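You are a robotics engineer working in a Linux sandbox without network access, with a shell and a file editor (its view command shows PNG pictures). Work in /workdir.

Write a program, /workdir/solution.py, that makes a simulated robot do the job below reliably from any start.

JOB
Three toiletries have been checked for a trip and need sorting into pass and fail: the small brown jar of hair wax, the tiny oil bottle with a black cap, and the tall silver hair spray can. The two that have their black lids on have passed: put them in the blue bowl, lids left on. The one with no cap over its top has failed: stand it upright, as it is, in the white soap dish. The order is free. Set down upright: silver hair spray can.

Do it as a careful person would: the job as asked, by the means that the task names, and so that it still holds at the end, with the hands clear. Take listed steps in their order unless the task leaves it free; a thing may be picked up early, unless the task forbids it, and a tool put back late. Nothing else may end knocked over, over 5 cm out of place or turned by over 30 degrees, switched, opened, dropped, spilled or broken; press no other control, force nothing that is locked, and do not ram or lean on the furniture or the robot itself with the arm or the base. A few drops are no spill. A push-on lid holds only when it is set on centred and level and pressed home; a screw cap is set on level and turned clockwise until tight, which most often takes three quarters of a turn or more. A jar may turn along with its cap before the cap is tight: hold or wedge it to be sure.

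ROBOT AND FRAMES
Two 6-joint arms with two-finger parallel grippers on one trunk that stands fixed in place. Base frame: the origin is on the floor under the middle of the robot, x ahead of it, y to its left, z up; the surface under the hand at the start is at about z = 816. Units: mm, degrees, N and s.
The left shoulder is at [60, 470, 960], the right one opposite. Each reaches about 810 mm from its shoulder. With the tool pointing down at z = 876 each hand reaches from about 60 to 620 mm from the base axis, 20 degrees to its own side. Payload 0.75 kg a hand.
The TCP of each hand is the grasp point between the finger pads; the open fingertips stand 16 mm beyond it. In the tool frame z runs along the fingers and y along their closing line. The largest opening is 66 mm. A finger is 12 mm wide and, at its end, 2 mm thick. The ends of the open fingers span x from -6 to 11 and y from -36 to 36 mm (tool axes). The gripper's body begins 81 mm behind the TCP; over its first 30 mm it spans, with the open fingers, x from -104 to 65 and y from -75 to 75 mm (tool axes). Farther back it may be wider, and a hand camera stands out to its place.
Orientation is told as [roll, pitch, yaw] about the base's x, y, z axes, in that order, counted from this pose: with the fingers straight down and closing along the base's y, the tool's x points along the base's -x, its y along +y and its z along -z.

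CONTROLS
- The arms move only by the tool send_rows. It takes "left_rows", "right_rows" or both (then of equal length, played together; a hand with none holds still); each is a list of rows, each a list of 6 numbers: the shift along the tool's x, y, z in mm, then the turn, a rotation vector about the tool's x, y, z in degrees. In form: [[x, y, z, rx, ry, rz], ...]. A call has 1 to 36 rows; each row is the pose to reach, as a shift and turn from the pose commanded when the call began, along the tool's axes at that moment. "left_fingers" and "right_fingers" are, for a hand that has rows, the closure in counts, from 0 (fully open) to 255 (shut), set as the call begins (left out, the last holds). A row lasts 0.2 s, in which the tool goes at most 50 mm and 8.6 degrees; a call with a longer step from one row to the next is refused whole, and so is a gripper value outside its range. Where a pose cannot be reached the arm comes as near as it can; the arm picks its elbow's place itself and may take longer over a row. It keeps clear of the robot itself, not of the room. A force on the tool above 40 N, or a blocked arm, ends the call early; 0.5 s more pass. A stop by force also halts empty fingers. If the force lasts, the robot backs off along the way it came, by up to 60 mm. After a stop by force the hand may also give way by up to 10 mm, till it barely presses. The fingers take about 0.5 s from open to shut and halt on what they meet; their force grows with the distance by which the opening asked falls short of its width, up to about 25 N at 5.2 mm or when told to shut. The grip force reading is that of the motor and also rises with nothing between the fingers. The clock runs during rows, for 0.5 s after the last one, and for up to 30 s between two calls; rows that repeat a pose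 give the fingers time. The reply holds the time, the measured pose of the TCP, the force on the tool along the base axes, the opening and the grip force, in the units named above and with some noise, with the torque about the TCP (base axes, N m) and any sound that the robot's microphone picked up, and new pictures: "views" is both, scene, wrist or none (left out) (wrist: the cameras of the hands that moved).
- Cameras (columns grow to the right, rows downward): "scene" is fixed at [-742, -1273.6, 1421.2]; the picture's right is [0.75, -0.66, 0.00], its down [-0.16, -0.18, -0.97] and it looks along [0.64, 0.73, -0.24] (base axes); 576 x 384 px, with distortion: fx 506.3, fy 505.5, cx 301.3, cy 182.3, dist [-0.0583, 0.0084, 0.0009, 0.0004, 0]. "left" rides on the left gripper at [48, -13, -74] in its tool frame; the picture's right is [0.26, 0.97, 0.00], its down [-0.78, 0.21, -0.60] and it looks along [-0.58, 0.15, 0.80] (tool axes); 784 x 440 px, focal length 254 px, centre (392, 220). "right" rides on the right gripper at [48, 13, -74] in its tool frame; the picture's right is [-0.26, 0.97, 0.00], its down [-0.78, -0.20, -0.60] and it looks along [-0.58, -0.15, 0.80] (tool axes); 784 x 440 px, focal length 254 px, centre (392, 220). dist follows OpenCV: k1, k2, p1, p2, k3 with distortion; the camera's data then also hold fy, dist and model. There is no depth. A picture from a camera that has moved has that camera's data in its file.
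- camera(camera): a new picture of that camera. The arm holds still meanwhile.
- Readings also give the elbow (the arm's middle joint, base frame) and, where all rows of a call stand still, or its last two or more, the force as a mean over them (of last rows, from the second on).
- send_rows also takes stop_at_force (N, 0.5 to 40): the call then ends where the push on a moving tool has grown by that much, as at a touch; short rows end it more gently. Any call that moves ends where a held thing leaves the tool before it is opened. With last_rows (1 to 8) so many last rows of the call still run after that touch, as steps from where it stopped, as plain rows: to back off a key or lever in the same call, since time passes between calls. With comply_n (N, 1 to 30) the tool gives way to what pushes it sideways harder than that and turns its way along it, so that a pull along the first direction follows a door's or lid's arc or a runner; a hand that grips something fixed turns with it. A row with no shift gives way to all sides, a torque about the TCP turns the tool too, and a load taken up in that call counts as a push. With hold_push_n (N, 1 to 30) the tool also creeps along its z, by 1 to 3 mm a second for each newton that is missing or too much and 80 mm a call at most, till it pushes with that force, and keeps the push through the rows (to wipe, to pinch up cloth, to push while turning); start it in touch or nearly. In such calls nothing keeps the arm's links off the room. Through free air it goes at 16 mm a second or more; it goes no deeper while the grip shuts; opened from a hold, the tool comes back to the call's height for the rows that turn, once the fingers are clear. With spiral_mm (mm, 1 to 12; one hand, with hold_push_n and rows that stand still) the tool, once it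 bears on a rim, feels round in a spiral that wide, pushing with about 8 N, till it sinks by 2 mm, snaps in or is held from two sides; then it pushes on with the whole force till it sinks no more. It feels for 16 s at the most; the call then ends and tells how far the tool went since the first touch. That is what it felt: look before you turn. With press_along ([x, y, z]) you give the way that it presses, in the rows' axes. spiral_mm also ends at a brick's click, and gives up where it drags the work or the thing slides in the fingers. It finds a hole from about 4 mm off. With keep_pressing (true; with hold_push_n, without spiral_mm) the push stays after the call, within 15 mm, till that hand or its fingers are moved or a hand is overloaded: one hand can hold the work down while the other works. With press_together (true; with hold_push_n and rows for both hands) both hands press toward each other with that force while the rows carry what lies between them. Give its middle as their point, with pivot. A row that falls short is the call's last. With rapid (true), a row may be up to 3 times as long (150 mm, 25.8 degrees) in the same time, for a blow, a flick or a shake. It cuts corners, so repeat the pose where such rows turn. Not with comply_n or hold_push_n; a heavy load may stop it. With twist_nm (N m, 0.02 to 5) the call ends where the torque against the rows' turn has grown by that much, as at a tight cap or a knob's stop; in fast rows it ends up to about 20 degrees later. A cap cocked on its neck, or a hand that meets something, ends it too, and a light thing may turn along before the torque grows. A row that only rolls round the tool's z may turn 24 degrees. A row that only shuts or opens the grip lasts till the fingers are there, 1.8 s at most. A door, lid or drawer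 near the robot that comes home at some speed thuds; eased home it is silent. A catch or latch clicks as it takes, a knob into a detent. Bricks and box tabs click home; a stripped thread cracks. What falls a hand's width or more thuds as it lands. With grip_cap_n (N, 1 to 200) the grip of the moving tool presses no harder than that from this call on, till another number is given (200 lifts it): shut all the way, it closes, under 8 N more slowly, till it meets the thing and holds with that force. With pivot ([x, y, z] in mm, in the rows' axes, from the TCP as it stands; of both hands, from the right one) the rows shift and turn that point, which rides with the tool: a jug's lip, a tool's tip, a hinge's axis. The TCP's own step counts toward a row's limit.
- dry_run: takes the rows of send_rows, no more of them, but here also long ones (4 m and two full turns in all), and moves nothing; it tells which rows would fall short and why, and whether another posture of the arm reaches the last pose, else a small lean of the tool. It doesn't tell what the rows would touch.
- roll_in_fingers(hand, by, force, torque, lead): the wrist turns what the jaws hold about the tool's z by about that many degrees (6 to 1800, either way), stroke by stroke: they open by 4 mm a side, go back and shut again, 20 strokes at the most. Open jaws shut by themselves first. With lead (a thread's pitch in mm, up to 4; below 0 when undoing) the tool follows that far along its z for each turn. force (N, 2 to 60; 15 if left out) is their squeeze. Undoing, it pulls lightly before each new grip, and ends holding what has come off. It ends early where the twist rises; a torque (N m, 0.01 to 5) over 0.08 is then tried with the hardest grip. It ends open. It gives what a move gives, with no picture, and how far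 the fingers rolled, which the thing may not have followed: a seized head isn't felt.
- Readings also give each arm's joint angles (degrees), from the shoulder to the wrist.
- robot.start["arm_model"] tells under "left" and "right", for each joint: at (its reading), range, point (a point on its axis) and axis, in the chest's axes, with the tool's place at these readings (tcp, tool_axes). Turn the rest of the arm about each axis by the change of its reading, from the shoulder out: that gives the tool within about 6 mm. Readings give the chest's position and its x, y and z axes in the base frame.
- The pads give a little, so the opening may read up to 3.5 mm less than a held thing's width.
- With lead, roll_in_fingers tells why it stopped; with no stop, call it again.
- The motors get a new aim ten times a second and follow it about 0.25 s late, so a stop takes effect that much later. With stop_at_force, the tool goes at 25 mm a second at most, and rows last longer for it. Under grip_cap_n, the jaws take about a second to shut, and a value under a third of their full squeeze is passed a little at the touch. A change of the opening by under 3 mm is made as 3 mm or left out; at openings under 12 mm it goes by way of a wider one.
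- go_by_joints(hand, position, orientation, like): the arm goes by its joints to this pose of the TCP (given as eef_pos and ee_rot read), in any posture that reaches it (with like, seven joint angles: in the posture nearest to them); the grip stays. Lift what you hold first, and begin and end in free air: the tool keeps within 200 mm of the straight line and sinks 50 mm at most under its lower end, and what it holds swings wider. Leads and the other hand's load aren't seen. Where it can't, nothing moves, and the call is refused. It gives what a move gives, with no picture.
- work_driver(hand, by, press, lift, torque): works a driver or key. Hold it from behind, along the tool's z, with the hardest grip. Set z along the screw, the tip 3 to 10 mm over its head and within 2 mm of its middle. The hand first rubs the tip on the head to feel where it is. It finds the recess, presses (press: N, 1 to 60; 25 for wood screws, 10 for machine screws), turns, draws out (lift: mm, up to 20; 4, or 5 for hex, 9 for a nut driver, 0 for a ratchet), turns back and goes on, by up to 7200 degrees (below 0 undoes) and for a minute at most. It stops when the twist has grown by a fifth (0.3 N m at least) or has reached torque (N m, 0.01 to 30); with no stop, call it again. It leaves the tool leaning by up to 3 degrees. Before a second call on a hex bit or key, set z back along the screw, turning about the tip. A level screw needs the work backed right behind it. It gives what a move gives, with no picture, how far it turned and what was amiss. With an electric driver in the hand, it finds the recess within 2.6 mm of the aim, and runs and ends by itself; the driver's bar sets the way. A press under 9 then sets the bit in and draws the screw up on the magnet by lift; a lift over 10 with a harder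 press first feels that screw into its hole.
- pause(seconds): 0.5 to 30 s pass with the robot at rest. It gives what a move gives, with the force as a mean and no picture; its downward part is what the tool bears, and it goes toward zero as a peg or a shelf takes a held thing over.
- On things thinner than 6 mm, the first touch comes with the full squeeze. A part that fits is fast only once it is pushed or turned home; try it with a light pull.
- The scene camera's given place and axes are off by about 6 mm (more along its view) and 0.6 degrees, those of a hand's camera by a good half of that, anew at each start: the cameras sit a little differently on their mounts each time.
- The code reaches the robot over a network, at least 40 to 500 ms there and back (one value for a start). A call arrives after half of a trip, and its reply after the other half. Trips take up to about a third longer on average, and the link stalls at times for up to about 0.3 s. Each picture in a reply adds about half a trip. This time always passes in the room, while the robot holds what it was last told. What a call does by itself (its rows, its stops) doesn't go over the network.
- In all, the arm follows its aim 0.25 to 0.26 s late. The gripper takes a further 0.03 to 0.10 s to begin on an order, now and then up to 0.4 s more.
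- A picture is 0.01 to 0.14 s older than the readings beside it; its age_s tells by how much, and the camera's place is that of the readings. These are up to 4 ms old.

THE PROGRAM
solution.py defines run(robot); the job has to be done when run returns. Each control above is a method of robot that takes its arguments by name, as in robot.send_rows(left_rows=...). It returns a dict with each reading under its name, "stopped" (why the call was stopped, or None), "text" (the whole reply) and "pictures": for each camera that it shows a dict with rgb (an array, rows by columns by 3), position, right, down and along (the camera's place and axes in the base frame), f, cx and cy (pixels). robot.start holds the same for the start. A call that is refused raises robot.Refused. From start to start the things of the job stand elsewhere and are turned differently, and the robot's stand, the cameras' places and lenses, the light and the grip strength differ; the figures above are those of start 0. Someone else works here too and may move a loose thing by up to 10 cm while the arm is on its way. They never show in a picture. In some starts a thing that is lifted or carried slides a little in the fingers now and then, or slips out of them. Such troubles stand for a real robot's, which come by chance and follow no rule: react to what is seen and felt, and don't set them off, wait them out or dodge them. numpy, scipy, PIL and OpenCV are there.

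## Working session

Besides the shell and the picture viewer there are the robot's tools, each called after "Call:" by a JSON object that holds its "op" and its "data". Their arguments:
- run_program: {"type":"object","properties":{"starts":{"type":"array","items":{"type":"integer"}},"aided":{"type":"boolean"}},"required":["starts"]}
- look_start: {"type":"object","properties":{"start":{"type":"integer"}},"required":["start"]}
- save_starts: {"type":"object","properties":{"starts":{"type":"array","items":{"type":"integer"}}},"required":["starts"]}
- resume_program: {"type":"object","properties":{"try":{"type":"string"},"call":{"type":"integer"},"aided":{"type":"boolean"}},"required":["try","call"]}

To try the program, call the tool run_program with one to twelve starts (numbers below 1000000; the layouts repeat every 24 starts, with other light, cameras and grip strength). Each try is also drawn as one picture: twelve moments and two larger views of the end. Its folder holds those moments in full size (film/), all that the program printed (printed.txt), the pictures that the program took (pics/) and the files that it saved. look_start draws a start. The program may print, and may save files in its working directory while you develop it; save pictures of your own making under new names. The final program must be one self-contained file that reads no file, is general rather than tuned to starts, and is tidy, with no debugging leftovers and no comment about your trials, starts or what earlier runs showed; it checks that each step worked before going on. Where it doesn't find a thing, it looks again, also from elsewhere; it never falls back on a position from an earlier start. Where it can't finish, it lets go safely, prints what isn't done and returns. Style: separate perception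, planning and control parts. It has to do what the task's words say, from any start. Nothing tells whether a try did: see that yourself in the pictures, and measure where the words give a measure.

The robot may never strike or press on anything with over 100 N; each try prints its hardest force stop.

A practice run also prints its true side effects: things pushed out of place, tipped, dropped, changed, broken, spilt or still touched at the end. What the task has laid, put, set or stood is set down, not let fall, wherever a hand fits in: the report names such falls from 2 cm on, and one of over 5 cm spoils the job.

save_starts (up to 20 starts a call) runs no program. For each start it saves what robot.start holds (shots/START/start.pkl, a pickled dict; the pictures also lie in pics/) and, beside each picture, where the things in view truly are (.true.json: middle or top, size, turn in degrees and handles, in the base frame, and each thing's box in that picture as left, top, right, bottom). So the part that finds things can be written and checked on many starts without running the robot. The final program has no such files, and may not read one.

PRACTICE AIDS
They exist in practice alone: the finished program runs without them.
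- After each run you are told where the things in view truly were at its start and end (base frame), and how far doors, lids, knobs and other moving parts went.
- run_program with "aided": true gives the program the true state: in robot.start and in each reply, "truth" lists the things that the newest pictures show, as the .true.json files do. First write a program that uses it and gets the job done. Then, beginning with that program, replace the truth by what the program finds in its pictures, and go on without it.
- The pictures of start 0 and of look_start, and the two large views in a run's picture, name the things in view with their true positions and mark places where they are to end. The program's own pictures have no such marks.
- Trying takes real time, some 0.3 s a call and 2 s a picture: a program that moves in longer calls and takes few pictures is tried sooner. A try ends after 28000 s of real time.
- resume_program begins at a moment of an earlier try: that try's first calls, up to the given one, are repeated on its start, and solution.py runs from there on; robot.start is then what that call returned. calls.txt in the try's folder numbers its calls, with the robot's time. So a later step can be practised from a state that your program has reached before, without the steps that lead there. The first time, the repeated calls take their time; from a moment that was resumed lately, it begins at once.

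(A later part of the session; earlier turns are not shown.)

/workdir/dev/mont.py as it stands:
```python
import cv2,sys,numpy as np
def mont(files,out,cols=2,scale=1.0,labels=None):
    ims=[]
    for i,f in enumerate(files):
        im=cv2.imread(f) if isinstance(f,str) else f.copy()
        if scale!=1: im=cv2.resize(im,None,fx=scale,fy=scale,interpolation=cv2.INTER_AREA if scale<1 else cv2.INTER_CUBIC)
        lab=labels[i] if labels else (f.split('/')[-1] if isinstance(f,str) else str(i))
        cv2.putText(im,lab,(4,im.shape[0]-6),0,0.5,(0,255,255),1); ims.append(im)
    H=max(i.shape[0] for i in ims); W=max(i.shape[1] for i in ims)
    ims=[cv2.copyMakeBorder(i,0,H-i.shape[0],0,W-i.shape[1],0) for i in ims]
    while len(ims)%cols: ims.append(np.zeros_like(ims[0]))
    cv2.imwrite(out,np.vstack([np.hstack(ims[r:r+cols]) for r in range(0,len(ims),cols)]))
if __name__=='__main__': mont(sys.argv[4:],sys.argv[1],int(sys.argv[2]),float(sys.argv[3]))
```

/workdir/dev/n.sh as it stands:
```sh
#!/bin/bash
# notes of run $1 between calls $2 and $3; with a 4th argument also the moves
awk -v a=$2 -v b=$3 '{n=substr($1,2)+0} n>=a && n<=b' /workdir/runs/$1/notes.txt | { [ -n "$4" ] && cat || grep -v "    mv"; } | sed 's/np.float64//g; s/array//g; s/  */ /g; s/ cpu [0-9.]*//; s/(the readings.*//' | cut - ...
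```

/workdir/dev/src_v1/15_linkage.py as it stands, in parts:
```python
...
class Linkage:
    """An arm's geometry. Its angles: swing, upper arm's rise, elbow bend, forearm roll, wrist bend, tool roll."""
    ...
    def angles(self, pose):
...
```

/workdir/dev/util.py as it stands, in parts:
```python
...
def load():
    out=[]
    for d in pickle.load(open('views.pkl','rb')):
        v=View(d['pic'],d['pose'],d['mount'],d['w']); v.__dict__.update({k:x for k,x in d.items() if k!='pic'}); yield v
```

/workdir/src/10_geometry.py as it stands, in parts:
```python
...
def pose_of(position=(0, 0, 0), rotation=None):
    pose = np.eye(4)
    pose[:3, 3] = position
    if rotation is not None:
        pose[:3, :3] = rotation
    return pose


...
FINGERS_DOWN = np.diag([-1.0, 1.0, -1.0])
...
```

```bash
cd /workdir; cat > dev/calls.py <<'E'
import pickle,sys,numpy as np
np.set_printoptions(precision=1,suppress=True,linewidth=200)
L=pickle.load(open('/workdir/runs/%s/log.pkl'%sys.argv[1],'rb'))
for i in range(int(sys.argv[2]),int(sys.argv[3])+1):
    n,k,r=L[i]
    h='left' if 'left_rows' in k else 'right'
    t=r['text']; extra=[l for l in t.split('\n') if not any(l.startswith(p) for p in ('clock','left_','right_','chest'))]
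    print(i,n,h[0],len(k.get(h+'_rows',[])),np.array(r[h+'_eef_pos']),np.array(r[h+'_joint angles']),'F',np.array(r[h+'_force']),(' '.join(extra))[:int(sys.argv[4]) if len(sys.argv)>4 else 0])
E
python3 dev/calls.py 010_start3 110 140 330 | cut -c1-480
```

```text
110 shoot<look l 1 [312.5 -55.8 859.6] [64.6 52.6  0.  44.3 -0.7 80.1 -2.6] F [ 10.3 -23.4   3. ] left joints allow a turn about the tool's z of: [170.0, -170.0]
111 move<_move l 36 [321.8 -44.6 931.3] [ 62.4  53.3   0.   29.2   1.8  96.4 125.3] F [ 1.6 -4.2 -5.4] left joints allow a turn about the tool's z of: [300.0, -50.0]
112 move<_move l 12 [324.7 -43.5 935.5] [ 62.   53.3   0.   28.3   2.2  97.  147. ] F [-9.8 17.2 -4.7] left joints allow a turn about the tool's z of: [320.0, -20.0]
113 shoot<look l 1 [324.8 -43.6 935.6] [ 62.   53.3   0.   28.2   2.2  97.  147. ] F [-9.6 16.7 -3.4] left joints allow a turn about the tool's z of: [320.0, -20.0]
114 move<_move l 3 [331.5 -48.  931.6] [ 61.3  55.7   0.   24.4   3.1  97.6 147. ] F [-15.4  27.2  -5.5] left joints allow a turn about the tool's z of: [320.0, -20.0]
115 move<_move l 3 [330.4 -46.1 922.9] [ 61.2  54.6   0.   28.3   3.3  95.4 146.9] F [ 17.  -31.6   6.1] left joints allow a turn about the tool's z of: [320.0, -20.0]
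116 move<_move l 3 [330.6 -46.5 922.6] [ 61.2  53.4   0.   30.6   3.3  93.6 146.8] F [ 15.2 -27.   10.5] left joints allow a turn about the tool's z of: [320.0, -20.0]
117 shoot<look l 1 [330.6 -46.6 922.6] [ 61.2  53.4   0.   30.7   3.3  93.5 146.8] F [ 13.8 -25.5   8.8] left joints allow a turn about the tool's z of: [320.0, -20.0]
118 move<_move l 36 [319.7 -50.  917.8] [63.3 53.2  0.  32.   0.5 93.  25.3] F [ 14.8 -28.    3.7] left joints allow a turn about the tool's z of: [200.0, -150.0]
119 move<_move l 36 [310.1 -53.  913.5] [ 65.   52.6   0.   33.8  -1.7  91.9 -71.5] F [-12.8  29.7  -6.8] left joints allow a turn about the tool's z of: [100.0, -240.0] stops so far: 1, the hardest at 40 N stopped in row 18 (left hand): the force on the tool passed its limit at 40 N (the readings are from after the stop); the commanded pose is now the measured one
120 shoot<look l 1 [310.1 -53.1 913.7] [ 65.   52.7   0.   33.8  -1.7  91.9 -71.3] F [-12.   28.8  -5.7] left joints allow a turn about the tool's z of: [100.0, -240.0] stops so far: 1, the hardest at 40 N
121 move<_move l 30 [319.2  67.9 862.8] [58.2 37.7  0.  72.  -2.6 80.3 -1.1] F [ 3.5 -4.3  5. ] left joints allow a turn about the tool's z of: [170.0, -170.0] stops so far: 1, the hardest at 40 N
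122 shoot<look l 1 [319.1  68.  862.5] [58.2 37.8  0.  72.1 -2.6 80.2 -1.1] F [ 2.2 -3.9  5.4] left joints allow a turn about the tool's z of: [170.0, -170.0] stops so far: 1, the hardest at 40 N
123 move<_move l 2 [320.2  66.8 857.1] [58.3 39.   0.  71.  -2.7 80.8 -1.1] F [-11.7  19.8  -0.6] left joints allow a turn about the tool's z of: [170.0, -170.0] stops so far: 1, the hardest at 40 N
124 shoot<look l 1 [320.1  66.7 857.3] [58.3 39.1  0.  70.9 -2.6 80.9 -1.1] F [-11.7  18.   -1. ] left joints allow a turn about the tool's z of: [170.0, -170.0] stops so far: 1, the hardest at 40 N
125 move<_move l 2 [319.5  68.2 852.6] [58.2 39.5  0.  71.1 -2.6 80.8 -1.1] F [ 3.6 -4.4  6. ] left joints allow a turn about the tool's z of: [170.0, -170.0] stops so far: 1, the hardest at 40 N
126 move<_move l 2 [319.3  68.1 851.7] [58.3 39.5  0.  71.2 -2.6 80.6 -1.1] F [  7.5 -11.2  12.4] left joints allow a turn about the tool's z of: [170.0, -170.0] stops so far: 1, the hardest at 40 N
127 shoot<look l 1 [319.3  68.  851.6] [58.3 39.5  0.  71.3 -2.6 80.5 -1.1] F [ 7.8 -9.8 11.5] left joints allow a turn about the tool's z of: [170.0, -170.0] stops so far: 1, the hardest at 40 N
128 grip<release l 3 [318.5  68.6 848.6] [58.3 39.5  0.  71.9 -2.6 79.9 -1.1] F [ 4.2 -5.3  4. ] left joints allow a turn about the tool's z of: [170.0, -170.0] stops so far: 1, the hardest at 40 N
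129 move<_move l 16 [324.   54.4 946.1] [58.5 37.9  0.  55.6 -2.5 97.6 -1.1] F [-12.3  19.1  -5.4] left joints allow a turn about the tool's z of: [170.0, -170.0] stops so far: 1, the hardest at 40 N
130 grip<release l 3 [324.4  54.2 947.9] [58.6 37.9  0.  55.2 -2.5 97.9 -1.1] F [-11.8  19.3  -5.9] left joints allow a turn about the tool's z of: [170.0, -170.0] stops so far: 1, the hardest at 40 N
131 move<_move l 11 [ 318.1   61.1 1069.3] [ 58.6  42.4   0.   23.1  -2.7 124.8  -1.3] F [ 14.6 -24.2   8.1] left joints allow a turn about the tool's z of: [170.0, -170.0] stops so far: 1, the hardest at 40 N
132 move<_move l 21 [ 297.7   93.4 1121.7] [ 58.7  31.6   0.   31.7  -2.6 125.5  -1.3] F [ 14.5 -24.5  13.7] left hand out of reach, approached as far as the arm can: row 4 (row 4: joint 5 at its end (1 is at the shoulder); short by 21.0 mm and 1.0 degrees) left joints allow a turn about the tool's z of: [170.0, -170.0] stops so far: 1, the hardest at 40 N
133 move<_move r 23 [ 279.8  -48.6 1137.8] [ 63.4  21.1   0.   46.3  -2.3 102.6   4.2] F [ -8.6 -20.5 -12.1] right hand out of reach, approached as far as the arm can: row 15 (row 15: the arm would meet the other arm; short by 5.0 mm and 1.0 degrees) right joints allow a turn about the tool's z of: [170.0, 0.0] the left wrist leant on something, up to 5 N stops so far: 1, the hardest at 40 N
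134 grip<pick r 3 [ 279.8  -48.4 1137.9] [ 63.4  21.1   0.   46.2  -2.3 102.5   4.2] F [ -7.2 -17.6  -8.3] right joints allow a turn about the tool's z of: [170.0, 0.0] stops so far: 1, the hardest at 40 N
135 shoot<look r 1 [ 279.7  -48.3 1138. ] [ 63.4  21.1   0.   46.2  -2.3 102.5   4.2] F [ -5.8 -17.   -7.8] right joints allow a turn about the tool's z of: [170.0, 0.0] stops so far: 1, the hardest at 40 N
136 move<_move r 14 [ 280.5  -46.8 1137.7] [ 63.4  21.1   0.   46.3  -2.4 102.1   4.3] F [ 5.1  5.6 15.4] right hand out of reach, approached as far as the arm can: row 2 (row 2: the arm would meet the other arm; short by 7.0 mm and 0.0 degrees) right joints allow a turn about the tool's z of: [170.0, 0.0] the left wrist leant on something, up to 5 N stops so far: 1, the hardest at 40 N
137 shoot<look r 1 [ 280.7  -46.5 1137.6] [ 63.4  21.1   0.   46.3  -2.4 102.    4.3] F [ 4.7  3.9 14. ] right joints allow a turn about the tool's z of: [170.0, 0.0] stops so far: 1, the hardest at 40 N
138 move<_move r 17 [ 277.   -49.8 1125.3] [63.8 14.6  0.  59.4 -2.6 91.1  4.5] F [ -9.  -18.2 -13.2] right joints allow a turn about the tool's z of: [170.0, 0.0] the left wrist leant on something, up to 6 N stops so far: 2, the hardest at 40 N stopped in row 6 (right hand): the force on the tool passed its limit at 40 N (the readings are from after the stop) (hand on the other arm); the commanded pose is now the measured one
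139 grip<withdraw r 3 [ 277.1  -49.6 1125.5] [63.8 14.6  0.  59.4 -2.6 91.1  4.5] F [4.3 9.4 7.1] right joints allow a turn about the tool's z of: [170.0, -180.0] stops so far: 2, the hardest at 40 N
140 move<_move r 19 [ 277.9  -47.8 1125.7] [63.8 15.4  0.  58.1 -2.6 92.   4.5] F [-10.3 -20.4 -14.6] right hand out of reach, approached as far as the arm can: row 1 (row 1: the arm would meet the other arm; short by 6.0 mm and 0.0 degrees) right joints allow a turn about the tool's z of: [170.0, 0.0] stops so far: 2, the hardest at 40 N
```

```bash
cd /workdir; cat > /tmp/f.py <<'E'
import pickle,glob,numpy as np
np.set_printoptions(precision=1,suppress=True,linewidth=200)
L=pickle.load(open('runs/010_start3/log.pkl','rb'))
print([k for k in L[132][2].keys()]); print(L[132][2]['stopped'])
rows=[]
for f in sorted(glob.glob('runs/0[01][0789]_*/log.pkl')):
    try: L=pickle.load(open(f,'rb'))
    except Exception as e: continue
    for i,(n,k,r) in enumerate(L[1:],1):
        h='left' if 'left_rows' in k else 'right'
        if r.get('stopped') or 'out of reach' in r['text']: print(f,i,n,h,np.array(r[h+'_joint angles']),r['text'].split('\n')[-1][:0],(r['stopped'] or 'REACH')[:70])
        rows.append((r[h+'_joint angles'][3],np.linalg.norm(r[h+'_force'])))
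rows=np.array(rows)
for a in range(10,130,10):
    m=(rows[:,0]>=a)&(rows[:,0]<a+10)
    if m.any(): print(a,m.sum(),np.percentile(rows[m,1],[50,90,99,100]))
E
python3 /tmp/f.py | cut -c1-220 | head -60
```

```text
['stopped', 'text', 'clock', 'left_eef_pos', 'left_ee_rot', 'left_force', 'left_moment', 'left_gripper_width', 'left_grip_force', 'left_joint angles', 'left_elbow', 'left hand out of reach, approached as far as the arm c
None
runs/007_start1/log.pkl 22 move<_move left [ 24.  -17.4   0.  118.    0.4  68.2   3.1]  stopped in row 9 (left hand): the held thing left the tool; the comman
runs/007_start1/log.pkl 135 move<_move right [ 42.2  13.4   0.  101.3  -7.   54.8  66.9]  stopped in row 12 (right hand): the force on the tool passed its limit
runs/007_start3/log.pkl 23 move<_move left [ 33.1  -6.6   0.  104.6  -3.8  74.5  10.6]  stopped in row 12 (left hand): the held thing left the tool; the comma
runs/007_start5/log.pkl 20 move<_move left [42.9 17.8  0.  73.5  1.7 77.5 -0.2]  stopped in row 7 (left hand): the held thing left the tool; the comman
runs/007_start5/log.pkl 176 move<_move right [38.4 24.9  0.  83.9 -1.5 77.5  1.3]  stopped in row 2 (right hand): the force on the tool passed its limit 
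runs/010_start3/log.pkl 119 move<_move left [ 65.   52.6   0.   33.8  -1.7  91.9 -71.5]  stopped in row 18 (left hand): the force on the tool passed its limit 
runs/010_start3/log.pkl 132 move<_move left [ 58.7  31.6   0.   31.7  -2.6 125.5  -1.3]  REACH
runs/010_start3/log.pkl 133 move<_move right [ 63.4  21.1   0.   46.3  -2.3 102.6   4.2]  REACH
runs/010_start3/log.pkl 136 move<_move right [ 63.4  21.1   0.   46.3  -2.4 102.1   4.3]  REACH
runs/010_start3/log.pkl 138 move<_move right [63.8 14.6  0.  59.4 -2.6 91.1  4.5]  stopped in row 6 (right hand): the force on the tool passed its limit 
runs/010_start3/log.pkl 140 move<_move right [63.8 15.4  0.  58.1 -2.6 92.   4.5]  REACH
runs/010_start3/log.pkl 180 move<_move right [103.2  33.3   0.   16.2  -1.3 100.8  35. ]  REACH
runs/010_start3/log.pkl 254 move<_move right [ 55.8  48.2   0.   15.    5.4 104.3 -29.5]  REACH
runs/010_start3/log.pkl 255 move<_move right [ 53.2  42.9   0.   16.5   6.  109.9 -31.1]  REACH
runs/010_start3/log.pkl 271 move<_move left [60.7 29.2  0.  88.  -2.8 53.2 -0.4]  stopped in row 4 (left hand): the force on the tool passed its limit a
runs/010_start3/log.pkl 273 move<_move left [61.4 17.9  0.  77.8 -2.8 82.4 -1.1]  stopped in row 15 (left hand): the arm was blocked (hand on the other 
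runs/010_start3/log.pkl 274 move<_move right [ 33.3  22.6   0.  105.5  -4.8  40.9  13.8]  stopped in row 24 (right hand): the force on the tool passed its limit
10 4 [10.3 14.8 15.4 15.5]
20 11 [22.9 31.7 35.9 36.4]
30 34 [27.  32.5 37.5 37.9]
40 99 [21.6 32.5 37.  37.6]
50 149 [19.6 28.3 30.7 32.1]
60 275 [10.9 24.6 26.9 28.3]
70 488 [ 8.1 20.3 23.3 24.1]
80 402 [ 8.6 19.1 22.8 33.8]
90 329 [ 9.8 17.1 19.9 21.7]
100 273 [ 7.1 15.9 18.8 35. ]
110 142 [ 7.7 13.7 15.8 17.1]
120 114 [ 7.2 11.5 16.2 17.5]
```

```bash
cd /workdir; dev/n.sh 010_start1 0 400 | sed -n '/PICK.*bot/,/INSPECT bot/p' | head -40; echo; dev/n.sh 010_start6 0 400 | sed -n '/PICK.*bot/,/INSPECT bot/p' | head -40
```

```text
[79 142s] PICK right bot h68 L18 z37
[82 156s] look ['bot'] bot [291 118 807] t0 0.89 e[ 1 11]
[84 159s] look ['bot'] bot [290 115 811] t0 0.89 e[1 8]
[86 161s] look ['bot'] bot [290 114 812] t0 0.89 e[0 7]
[90 168s] look [] held [ 7.8 -0.4 0.6] tilt 0.4
[90 168s] APPROACH right ('bowl', None, False)
[90 168s] berth 25 (([-27.9, -22.7, 0. ]), 39, 0)
[92 175s] look ['bowl', 'jar'] jar [ 405 -186 821] t2 0.83 e[0 7]; bowl [ 390 -194 816] t0 0.86 e[-5 9]; held [ 7.9 -0.5 0.6] tilt 0.4
[92 175s] PUT right ('bowl', None, False)
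[92 175s] berth 27 (([-26.1, -21.8, 0. ]), 40, 0)
[94 180s] look ['bowl'] bowl [ 395 -198 814] t0 0.86 e[0 5]; held [ 7.9 -0.6 0.6] tilt 0.5
[103 191s] look ['bowl'] bowl? [ 395 -198 814] t0 0.86 e[0 5]; held [ 8. -0.5 0.6] tilt 0.5
[113 201s] look ['bowl'] jar? [ 432 -181 826] t2 0.83 e[29 12]; bowl [ 417 -189 822] t0 0.86 e[23 14]; held [ 9.2 -0.6 -0.1] tilt 1.2
[113 201s] berth 32 (([-26.7, -21. , 0. ]), 38, 0)
[115 206s] look ['bowl'] jar? [ 406 -191 818] t2 0.83 e[6 2]; bowl [ 391 -199 814] t0 0.86 e[0 6]; held [ 8.3 -0.9 0.4] tilt 1.5
[115 206s] berth 31 (([-26.3, -21.5, 0. ]), 39, 0)
[117 210s] look ['bowl'] bowl [ 393 -199 813] t0 0.86 e[2 6]; held [ 8.1 -1. 0.5] tilt 0.9
[125 220s] look ['bowl'] bowl [ 392 -199 814] t0 0.86 e[1 6]; held [ 8.7 -0.7 0.2] tilt 0.9
[134 229s] look ['bowl'] bowl? [ 392 -199 814] t0 0.86 e[1 6]; held [ 9.2 -0.6 -0. ] tilt 1.5
[134 229s] RELEASE right
[137 236s] INSPECT bot

[107 203s] PICK right bot h84 L24 z37
[110 215s] look ['bot'] bot [290 123 808] t0 0.85 e[0 2]
[112 218s] look ['bot'] bot [289 117 814] t0 0.85 e[ 0 -5]
[114 221s] look ['bot'] bot [290 118 812] t0 0.85 e[ 0 -4]
[119 229s] look [] held [ 2.4 0. -0.5] tilt 0.5
[119 229s] APPROACH right ('bowl', None, False)
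[119 229s] berth 39 (([-21. , -26.7, 0. ]), 52, 0)
[121 237s] look ['bowl', 'jar'] jar [ 320 -141 818] t1 0.92 e[ 3 -6]; bowl [ 306 -154 814] t0 0.88 e[-5 -8]; held [ 2.8 0.2 -0.5] tilt 0.2
[121 237s] PUT right ('bowl', None, False)
[121 237s] berth 46 (([-11.7, -27.6, 0. ]), 51, 0)
[123 243s] look ['bowl'] bowl [ 316 -153 813] t0 0.88 e[ 4 -7]; held [ 3. 0.1 -0.7] tilt 0.3
[132 255s] look ['bowl'] bowl? [ 316 -153 813] t0 0.88 e[ 4 -7]; held [ 3.3 0.2 -0.8] tilt 0.3
[144 268s] look ['bowl'] bowl? [ 316 -153 813] t0 0.88 e[ 6 -3]; held [ 3.3 0.2 -0.9] tilt 0.6
[144 268s] RELEASE right
[147 276s] INSPECT bot
```

```bash
cd /workdir; cat dev/show.py | head -30; ls runs/010_start1/dbg | tr '\n' ' '; python3 dev/show.py 010_start1 s0.8 92 94 103 113
```

```text
import sys,glob
from mont import mont
run=glob.glob('/workdir/runs/'+sys.argv[1]+'*')[0] if '_' not in sys.argv[1] else '/workdir/runs/'+sys.argv[1]
sc=1.0; ids=sys.argv[2:]
if ids and ids[0].startswith('s'): sc=float(ids[0][1:]); ids=ids[1:]
fs=[f for i in ids for f in sorted(glob.glob(run+'/dbg/%03d_*.jpg'%int(i)))] if ids else sorted(glob.glob(run+'/dbg/*.jpg'))
mont(fs,'/workdir/view/a.png',min(len(fs),int(2.05/sc)),sc)
006_5.jpg 006_6.jpg 010_10.jpg 010_9.jpg 013_15.jpg 015_17.jpg 017_19.jpg 022_23.jpg 024_27.jpg 026_31.jpg 029_34.jpg 035_40.jpg 039_45.jpg 042_49.jpg 044_51.jpg 046_53.jpg 052_58.jpg 054_62.jpg 056_66.jpg 066_76.jpg 075_85.jpg 079_90.jpg 082_93.jpg 084_95.jpg 086_97.jpg 090_100.jpg 092_104.jpg 094_108.jpg 103_117.jpg 113_127.jpg 115_130.jpg 117_133.jpg 125_141.jpg 134_150.jpg 139_155.jpg 141_158.jpg 143_161.jpg 146_165.jpg 
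```

View /workdir/view/a.png

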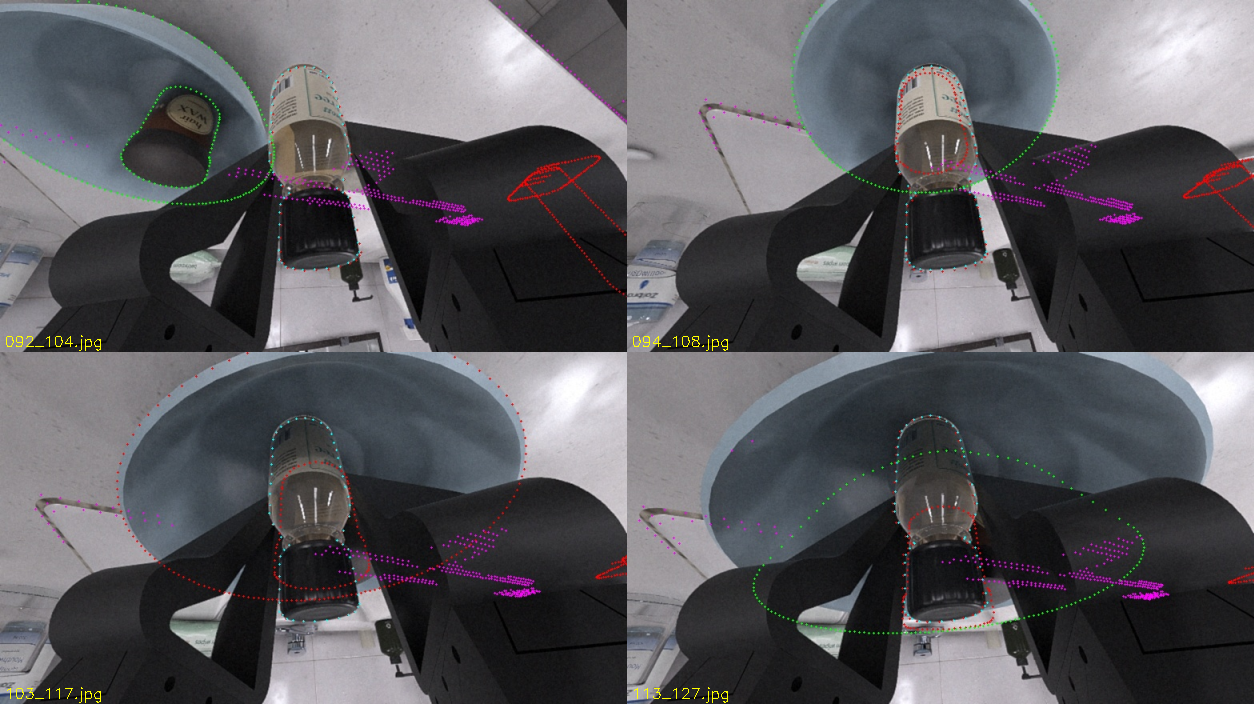

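```bash
cd /workdir; python3 dev/calls.py 010_start3 178 181 260 | cut -c1-420; python3 dev/calls.py 010_start3 253 256 260 | cut -c1-420;  python3 dev/calls.py 010_start3 269 274 260 | cut -c1-420; cat > /tmp/f.py <<'E'
import pickle,sys,numpy as np
sys.path.insert(0,'/workdir/dev')
from sol import *
np.set_printoptions(precision=1,suppress=True,linewidth=200)
L=pickle.load(open('runs/010_start3/log.pkl','rb'))
s=L[0][2]
m=s['arm_model']['right']; print(np.array(m['range']).T, m['at'])
lk=Linkage(m,pose_of(s['chest position'])); print(lk.low,lk.high,lk.upper,lk.fore,lk.hand)
for i in (178,180,254,255):
    r=L[i][2]; h='right'
    R=Rotation.from_euler("xyz", r[h+"_ee_rot"], degrees=True).as_matrix()
    print(lk.angles(pose_of(r[h+'_eef_pos'],R@FINGERS_DOWN)),r[h+'_joint angles'])
print([k for k in L[132][2].keys() if not k.startswith(('left_','right_'))])
E
python3 /tmp/f.py | cut -c1-400
```

```text
178 grip<pick r 3 [-123.7 -401.8 1179.6] [165.4 -40.1   0.  103.2  -5.7  94.6 106.4] F [ 5.7 -0.8 -6.2] right joints allow a turn about the tool's z of: [60.0, -280.0] stops so far: 2, the hardest at 40 N
179 shoot<look r 1 [-123.8 -401.7 1179.8] [165.4 -40.1   0.  103.2  -5.7  94.6 106.4] F [ 4.2 -0.9 -5.9] right joints allow a turn about the tool's z of: [60.0, -280.0] stops so far: 2, the hardest at 40 N
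180 move<_move r 36 [ -59.5   58.1 1199.2] [103.2  33.3   0.   16.2  -1.3 100.8  35. ] F [  2.6 -13.   -8. ] right hand out of reach, approached as far as the arm can: row 19 (row 19: the arm is stretched; short by 19.0 mm and 1.0 degrees) right joints allow a turn about the tool's z of: [140.0, -210.0] stops so far: 2, the hardest at 40 N
181 move<_move r 6 [ -50.7   68.7 1156.5] [102.3  27.2   0.   36.3  -1.8  89.3  34.6] F [-7.1 31.9 19.2] right joints allow a turn about the tool's z of: [140.0, -210.0] stops so far: 2, the hardest at 40 N
253 grip<release r 3 [341.7  29.6 948.4] [ 58.8  39.4   0.   52.5   5.3  77.4 -32.9] F [-1.8 -2.9 -9.1] right joints allow a turn about the tool's z of: [200.0, -140.0] stops so far: 2, the hardest at 40 N
254 move<_move r 12 [ 367.7   14.8 1056.1] [ 55.8  48.2   0.   15.    5.4 104.3 -29.5] F [-2.1 -0.2  3. ] right hand out of reach, approached as far as the arm can: row 10 (row 10: the arm is stretched; short by 16.0 mm and 2.0 degrees) right joints allow a turn about the tool's z of: [200.0, -140.0] stops so far: 2, the hardest at 40 N
255 move<_move r 28 [ 369.7  -23.8 1096.9] [ 53.2  42.9   0.   16.5   6.  109.9 -31.1] F [ 0.7  2.9 -6.8] right hand out of reach, approached as far as the arm can: row 4 (row 4: the arm is stretched; short by 23.0 mm and 1.0 degrees) right joints allow a turn about the tool's z of: [200.0, -140.0] stops so far: 2, the hardest at 40 N
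256 move<_move l 20 [ 455.   288.6 1154.9] [ 27.4  12.4   0.   56.   -6.2 102.1 -36.1] F [ 19.7 -12.2  15.2] left joints allow a turn about the tool's z of: [140.0, -210.0] stops so far: 2, the hardest at 40 N
269 move<_move l 4 [313.3  35.7 859.1] [60.3 29.4  0.  87.7 -1.6 52.4 -1. ] F [  6.9 -12.7  25.9] left joints allow a turn about the tool's z of: [170.0, -170.0] stops so far: 2, the hardest at 40 N
270 move<_move l 4 [311.9  39.4 858.7] [60.7 29.3  0.  87.9 -3.1 53.2 -0.4] F [ 0.7 -5.3 32.5] left joints allow a turn about the tool's z of: [170.0, -170.0] stops so far: 2, the hardest at 40 N
271 move<_move l 4 [311.3  39.  858.8] [60.7 29.2  0.  88.  -2.8 53.2 -0.4] F [ 0.5 -2.4 -0.1] left joints allow a turn about the tool's z of: [170.0, -170.0] stops so far: 3, the hardest at 44 N stopped in row 4 (left hand): the force on the tool passed its limit at 44 N (the readings are from after the stop); the commanded pose is now the measured one
272 grip<withdraw l 3 [310.9  39.9 858.7] [60.7 29.2  0.  87.9 -2.9 53.4 -0.4] F [-4.4  6.3 -1.8] left joints allow a turn about the tool's z of: [170.0, -170.0] stops so far: 3, the hardest at 44 N
273 move<_move l 15 [286.   76.2 997.2] [61.4 17.9  0.  77.8 -2.8 82.4 -1.1] F [ 3.7 -6.8  5.1] left joints allow a turn about the tool's z of: [170.0, -170.0] stops so far: 4, the hardest at 44 N stopped in row 15 (left hand): the arm was blocked (hand on the other arm); the commanded pose is now the measured one
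274 move<_move r 27 [ 437.3 -234.8  832.9] [ 33.3  22.6   0.  105.5  -4.8  40.9  13.8] F [-6.7 -3.7  3.8] right joints allow a turn about the tool's z of: [160.0, -190.0] stops so far: 5, the hardest at 44 N stopped in row 24 (right hand): the force on the tool passed its limit at 40 N (the readings are from after the stop); the commanded pose is now the measured 
[[-175. -104.    0.    2. -175. -105. -175.]
 [ 175.   70.    0.  178.  175.  126.  175.]] [-0.02, -3.9, 0.0, 99.07, -0.08, 85.45, -0.13]
[-110.     8.8   12.  -100.    10.  -160. ] [110.  150.  166.8 100.  126.  160. ] 305.8963223054504 300.0264321689007 199.7112665825341
[165.5 118.9  92.   -5.7  94.6 106.6] [165.4, -40.1, 0.0, 103.2, -5.7, 94.6, 106.4]
[103.2  46.    6.1  -1.3 100.2  35.1] [103.2, 33.3, 0.0, 16.2, -1.3, 100.8, 35.0]
[ 55.8  31.1   5.    5.4 103.7 -29.5] [55.8, 48.2, 0.0, 15.0, 5.4, 104.3, -29.5]
[ 53.2  36.2   5.8   6.  109.6 -31.1] [53.2, 42.9, 0.0, 16.5, 6.0, 109.9, -31.1]
['stopped', 'text', 'clock', 'left hand out of reach, approached as far as the arm can', "left joints allow a turn about the tool's z of", 'chest position', 'chest axes', 'stops so far', 'truth', 'pictures']
```

```bash
cd /workdir; cat dev/plan_test.py; cat dev/mock.py
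```

```text
from util import *
import glob,sys,types
SN={JAR:'jar',BOTTLE:'bot',CAN:'can',BOWL:'bowl',DISH:'dish',None:'ctr'}
def layout(s):
    T={}
    for f in glob.glob(f'/workdir/shots/{s}/pics/*.true.json'):
        d=json.load(open(f)); d=d if isinstance(d,list) else d.get('things',d)
        for t in d:
            if 'centre' in t: T[t['name']]=t
    st=pickle.load(open(f'/workdir/shots/{s}/start.pkl','rb')); job=Job(types.SimpleNamespace(start=st))
    for sh,n in NAMES.items():
        job.scene.note(sh,truepose(T[n]) if n in T else shifted(truepose(T[NAMES[JAR]]),[-40,80,0]),.9)
    c=np.array(T['pumice stone']['centre'] if 'pumice stone' in T else np.add(T[NAMES[JAR]]['centre'],[110,10,0]))
    job.scene._clutter=spatial.KDTree(COUNTER_CELLS[(((COUNTER_CELLS[:,:2]-c[:2])/[44,30])**2).sum(1)<1.2,:2])
    for a in job.arms: a.reading=park_pose(a.side); a.view=a.calibration.view(Shot(st['pictures'][a.hand],a.reading,46))
    return job
def chain(job,sh,n=4):
    out=[]
    for k in range(n):
        t=time.process_time(); e=job.planner.errand(job.arms,sh)
        if e is None: out.append('NONE %.0fs'%(time.process_time()-t)); return out,False
        arm,g,tg=e; P=job.scene.poses[sh]; arm.reading=g.tool(P); ih=g.in_hand(arm.reading,P); arm.load,arm.in_hand,arm.opening=sh,ih,sh.width; job.scene.trust[sh]=0
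        c,b=job.planner.berth(arm,sh,ih,tg); goal=job.over(arm,b); hs=[]
        for p in ([job.planner.lookout(arm,goal,tg.support)] if tg.support else [])+[goal]:
            r=job.planner.route(arm,p); hs.append(int(carry(r[0]@ih,sh.surface)[:,2].min()-816))
            lw=min(arm.leeway(x) for a0,a1 in zip([arm.pose]+r,r) for x in arm.way(a0,a1,np.linspace(0,1,9)))
            if lw<0: hs.append('LW%.0f'%lw)
            arm.reading=p
        job.scene.note(sh,b.pose(job.scene,sh,ih),.9); arm.load=None
        out.append(f'{arm.hand[0]} L{g.lean} h{g.height}>{SN[tg.support]}{"~" if tg.lying else ""} tip{b.tip} o{np.linalg.norm(b.offset) if tg.support else 0:.0f} c{c:.0f} {hs} {time.process_time()-t:.0f}s'.replace("'",''))
        if job.scene.in_goal(sh): return out,True
    return out,False
if __name__=='__main__':
    for s in range(24):
        job=layout(s); line=[]
        while (sh:=job.next_thing()):
            o,ok=chain(job,sh); job.done.add(sh); line.append(SN[sh]+('' if ok else ' FAIL')+': '+' | '.join(o))
        print(s,' ; '.join(line))
"""Kinematic stand-in for logic tests: no pictures, truth plus noise, random troubles."""
from plan_test import *
import sol,traceback,io,contextlib
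class World:
    class Refused(Exception): pass
    def __init__(s,k,p):
        s.rng=np.random.default_rng(k); s.p=p; s.job=j=layout(k%24); s.P=dict(j.scene.poses); s.n=0; s.ev=[]
        s.cmd={a.hand:a.reading for a in j.arms}; s.w={h:66. for h in HANDS}; s.held={}
        for a in j.arms: a.robot=s; a.sent=a.reading; a._dead_band=lambda q:(np.zeros(6),np.full(6,1e-3))
    def rest(s,sh,P):
        for g in (BOWL,DISH):
            if apart(pose_of(sh.middle(P)),s.P[g])<g.radius-25: return sh.rested(P,g,s.P[g][:3,3])
        return sh.rested(P)
    def send_rows(s,views=None,**k):
        h='left' if 'left_rows' in k else 'right'; rows=np.array(k[h+'_rows']); s.n+=1; stop=None; F=0
        d=np.diff(np.vstack([np.zeros(6),rows])[:,:3],axis=0); R=turn(np.vstack([np.zeros(3),rows[:,3:]]))
        assert np.linalg.norm(d,axis=1).max()<50 and max(np.linalg.norm(rotvec_of(a.T@b)) for a,b in zip(R,R[1:]))<8.6,'step'
        T=s.cmd[h]=s.cmd[h]@pose_of(rows[-1,:3],turn(rows[-1,3:]))
        if h+'_fingers' in k:
            s.w[h]=66*(1-k[h+'_fingers']/255); s.held.pop(h,None)
            for sh in GOALS:
                if s.w[h]==0 and sh.distance(carry(np.linalg.inv(s.P[sh]),T[None,:3,3]))[0]<-5: s.w[h]=sh.width; s.held[h]=[sh,np.linalg.inv(T)@s.P[sh]]
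        if h in s.held:
            sh,ih=s.held[h]; P=T@ih; up=s.rest(sh,P)[2,3]-P[2,3]
            if up>0: T=shifted(T,up*UP); F=3*up
            s.P[sh]=T@ih
            if up<-5 and len(rows)>3 and s.rng.random()<s.p:
                if s.rng.random()<.5: s.held[h][1]=ih@pose_of(-s.rng.uniform(5,28)*UP); s.ev.append('slide')
                else:
                    del s.held[h]; s.w[h]=0; stop='left the tool'; s.ev.append('drop'+SN[sh]); s.cmd[h]=T
                    for _ in range(99):
                        Q=s.rest(sh,pose_of(P[:3,3]+np.r_[s.rng.normal(0,30,2),0],turn(s.rng.uniform(0,360)*UP)@turn([0,90,0]))); S=carry(Q,sh.surface)
                        if min(o.wall_distance(carry(np.linalg.inv(s.P[o]),S)).min() for o in SHAPES if o is not sh)>0: break
                    s.P[sh]=Q
        e=Rotation.from_matrix(T[:3,:3]@FINGERS_DOWN).as_euler('xyz',degrees=True)
        return {h+'_eef_pos':T[:3,3],h+'_ee_rot':e,h+'_gripper_width':s.w[h],h+'_force':[0,0,F],'stopped':stop}
    def look(s,arm,*wanted,fallen=False):
        sc=s.job.scene
        if s.rng.random()<s.p/6:
            sh=SHAPES[s.rng.integers(5)]; Q=shifted(s.P[sh],s.rng.uniform(30,100)*level(s.rng.uniform(0,360)))
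            if sh is not arm.load and not sc.in_goal(sh) and not sc.contents(sh) and 280<Q[0,3]<450 and all(apart(Q,s.P[o])>o.radius+sh.radius+10 for o in SHAPES if o is not sh): s.P[sh]=Q; s.ev.append('move'+SN[sh])
        if arm.load: arm.in_hand=s.held[arm.hand][1]; sc.note(arm.load,arm.pose@arm.in_hand,0)
        for sh in SHAPES:
            if sh is not arm.load: sc.note(sh,shifted(s.P[sh],s.rng.normal(0,.7,3)),.9)
        return True
for k in range(int(sys.argv[1]),int(sys.argv[2])):
    W=World(k,float(sys.argv[3])); j=W.job; j.look=W.look; j.survey=lambda:None; out=io.StringIO(); t=time.time()
    try:
        with contextlib.redirect_stdout(out): j.do()
    except Exception: traceback.print_exc(limit=-3)
    print(k,len(j.done),W.n,'%.0fs'%(time.time()-t),W.ev,out.getvalue().replace('Setback: ','').replace('the ','').replace('\n',' ')[:200],flush=True)
```

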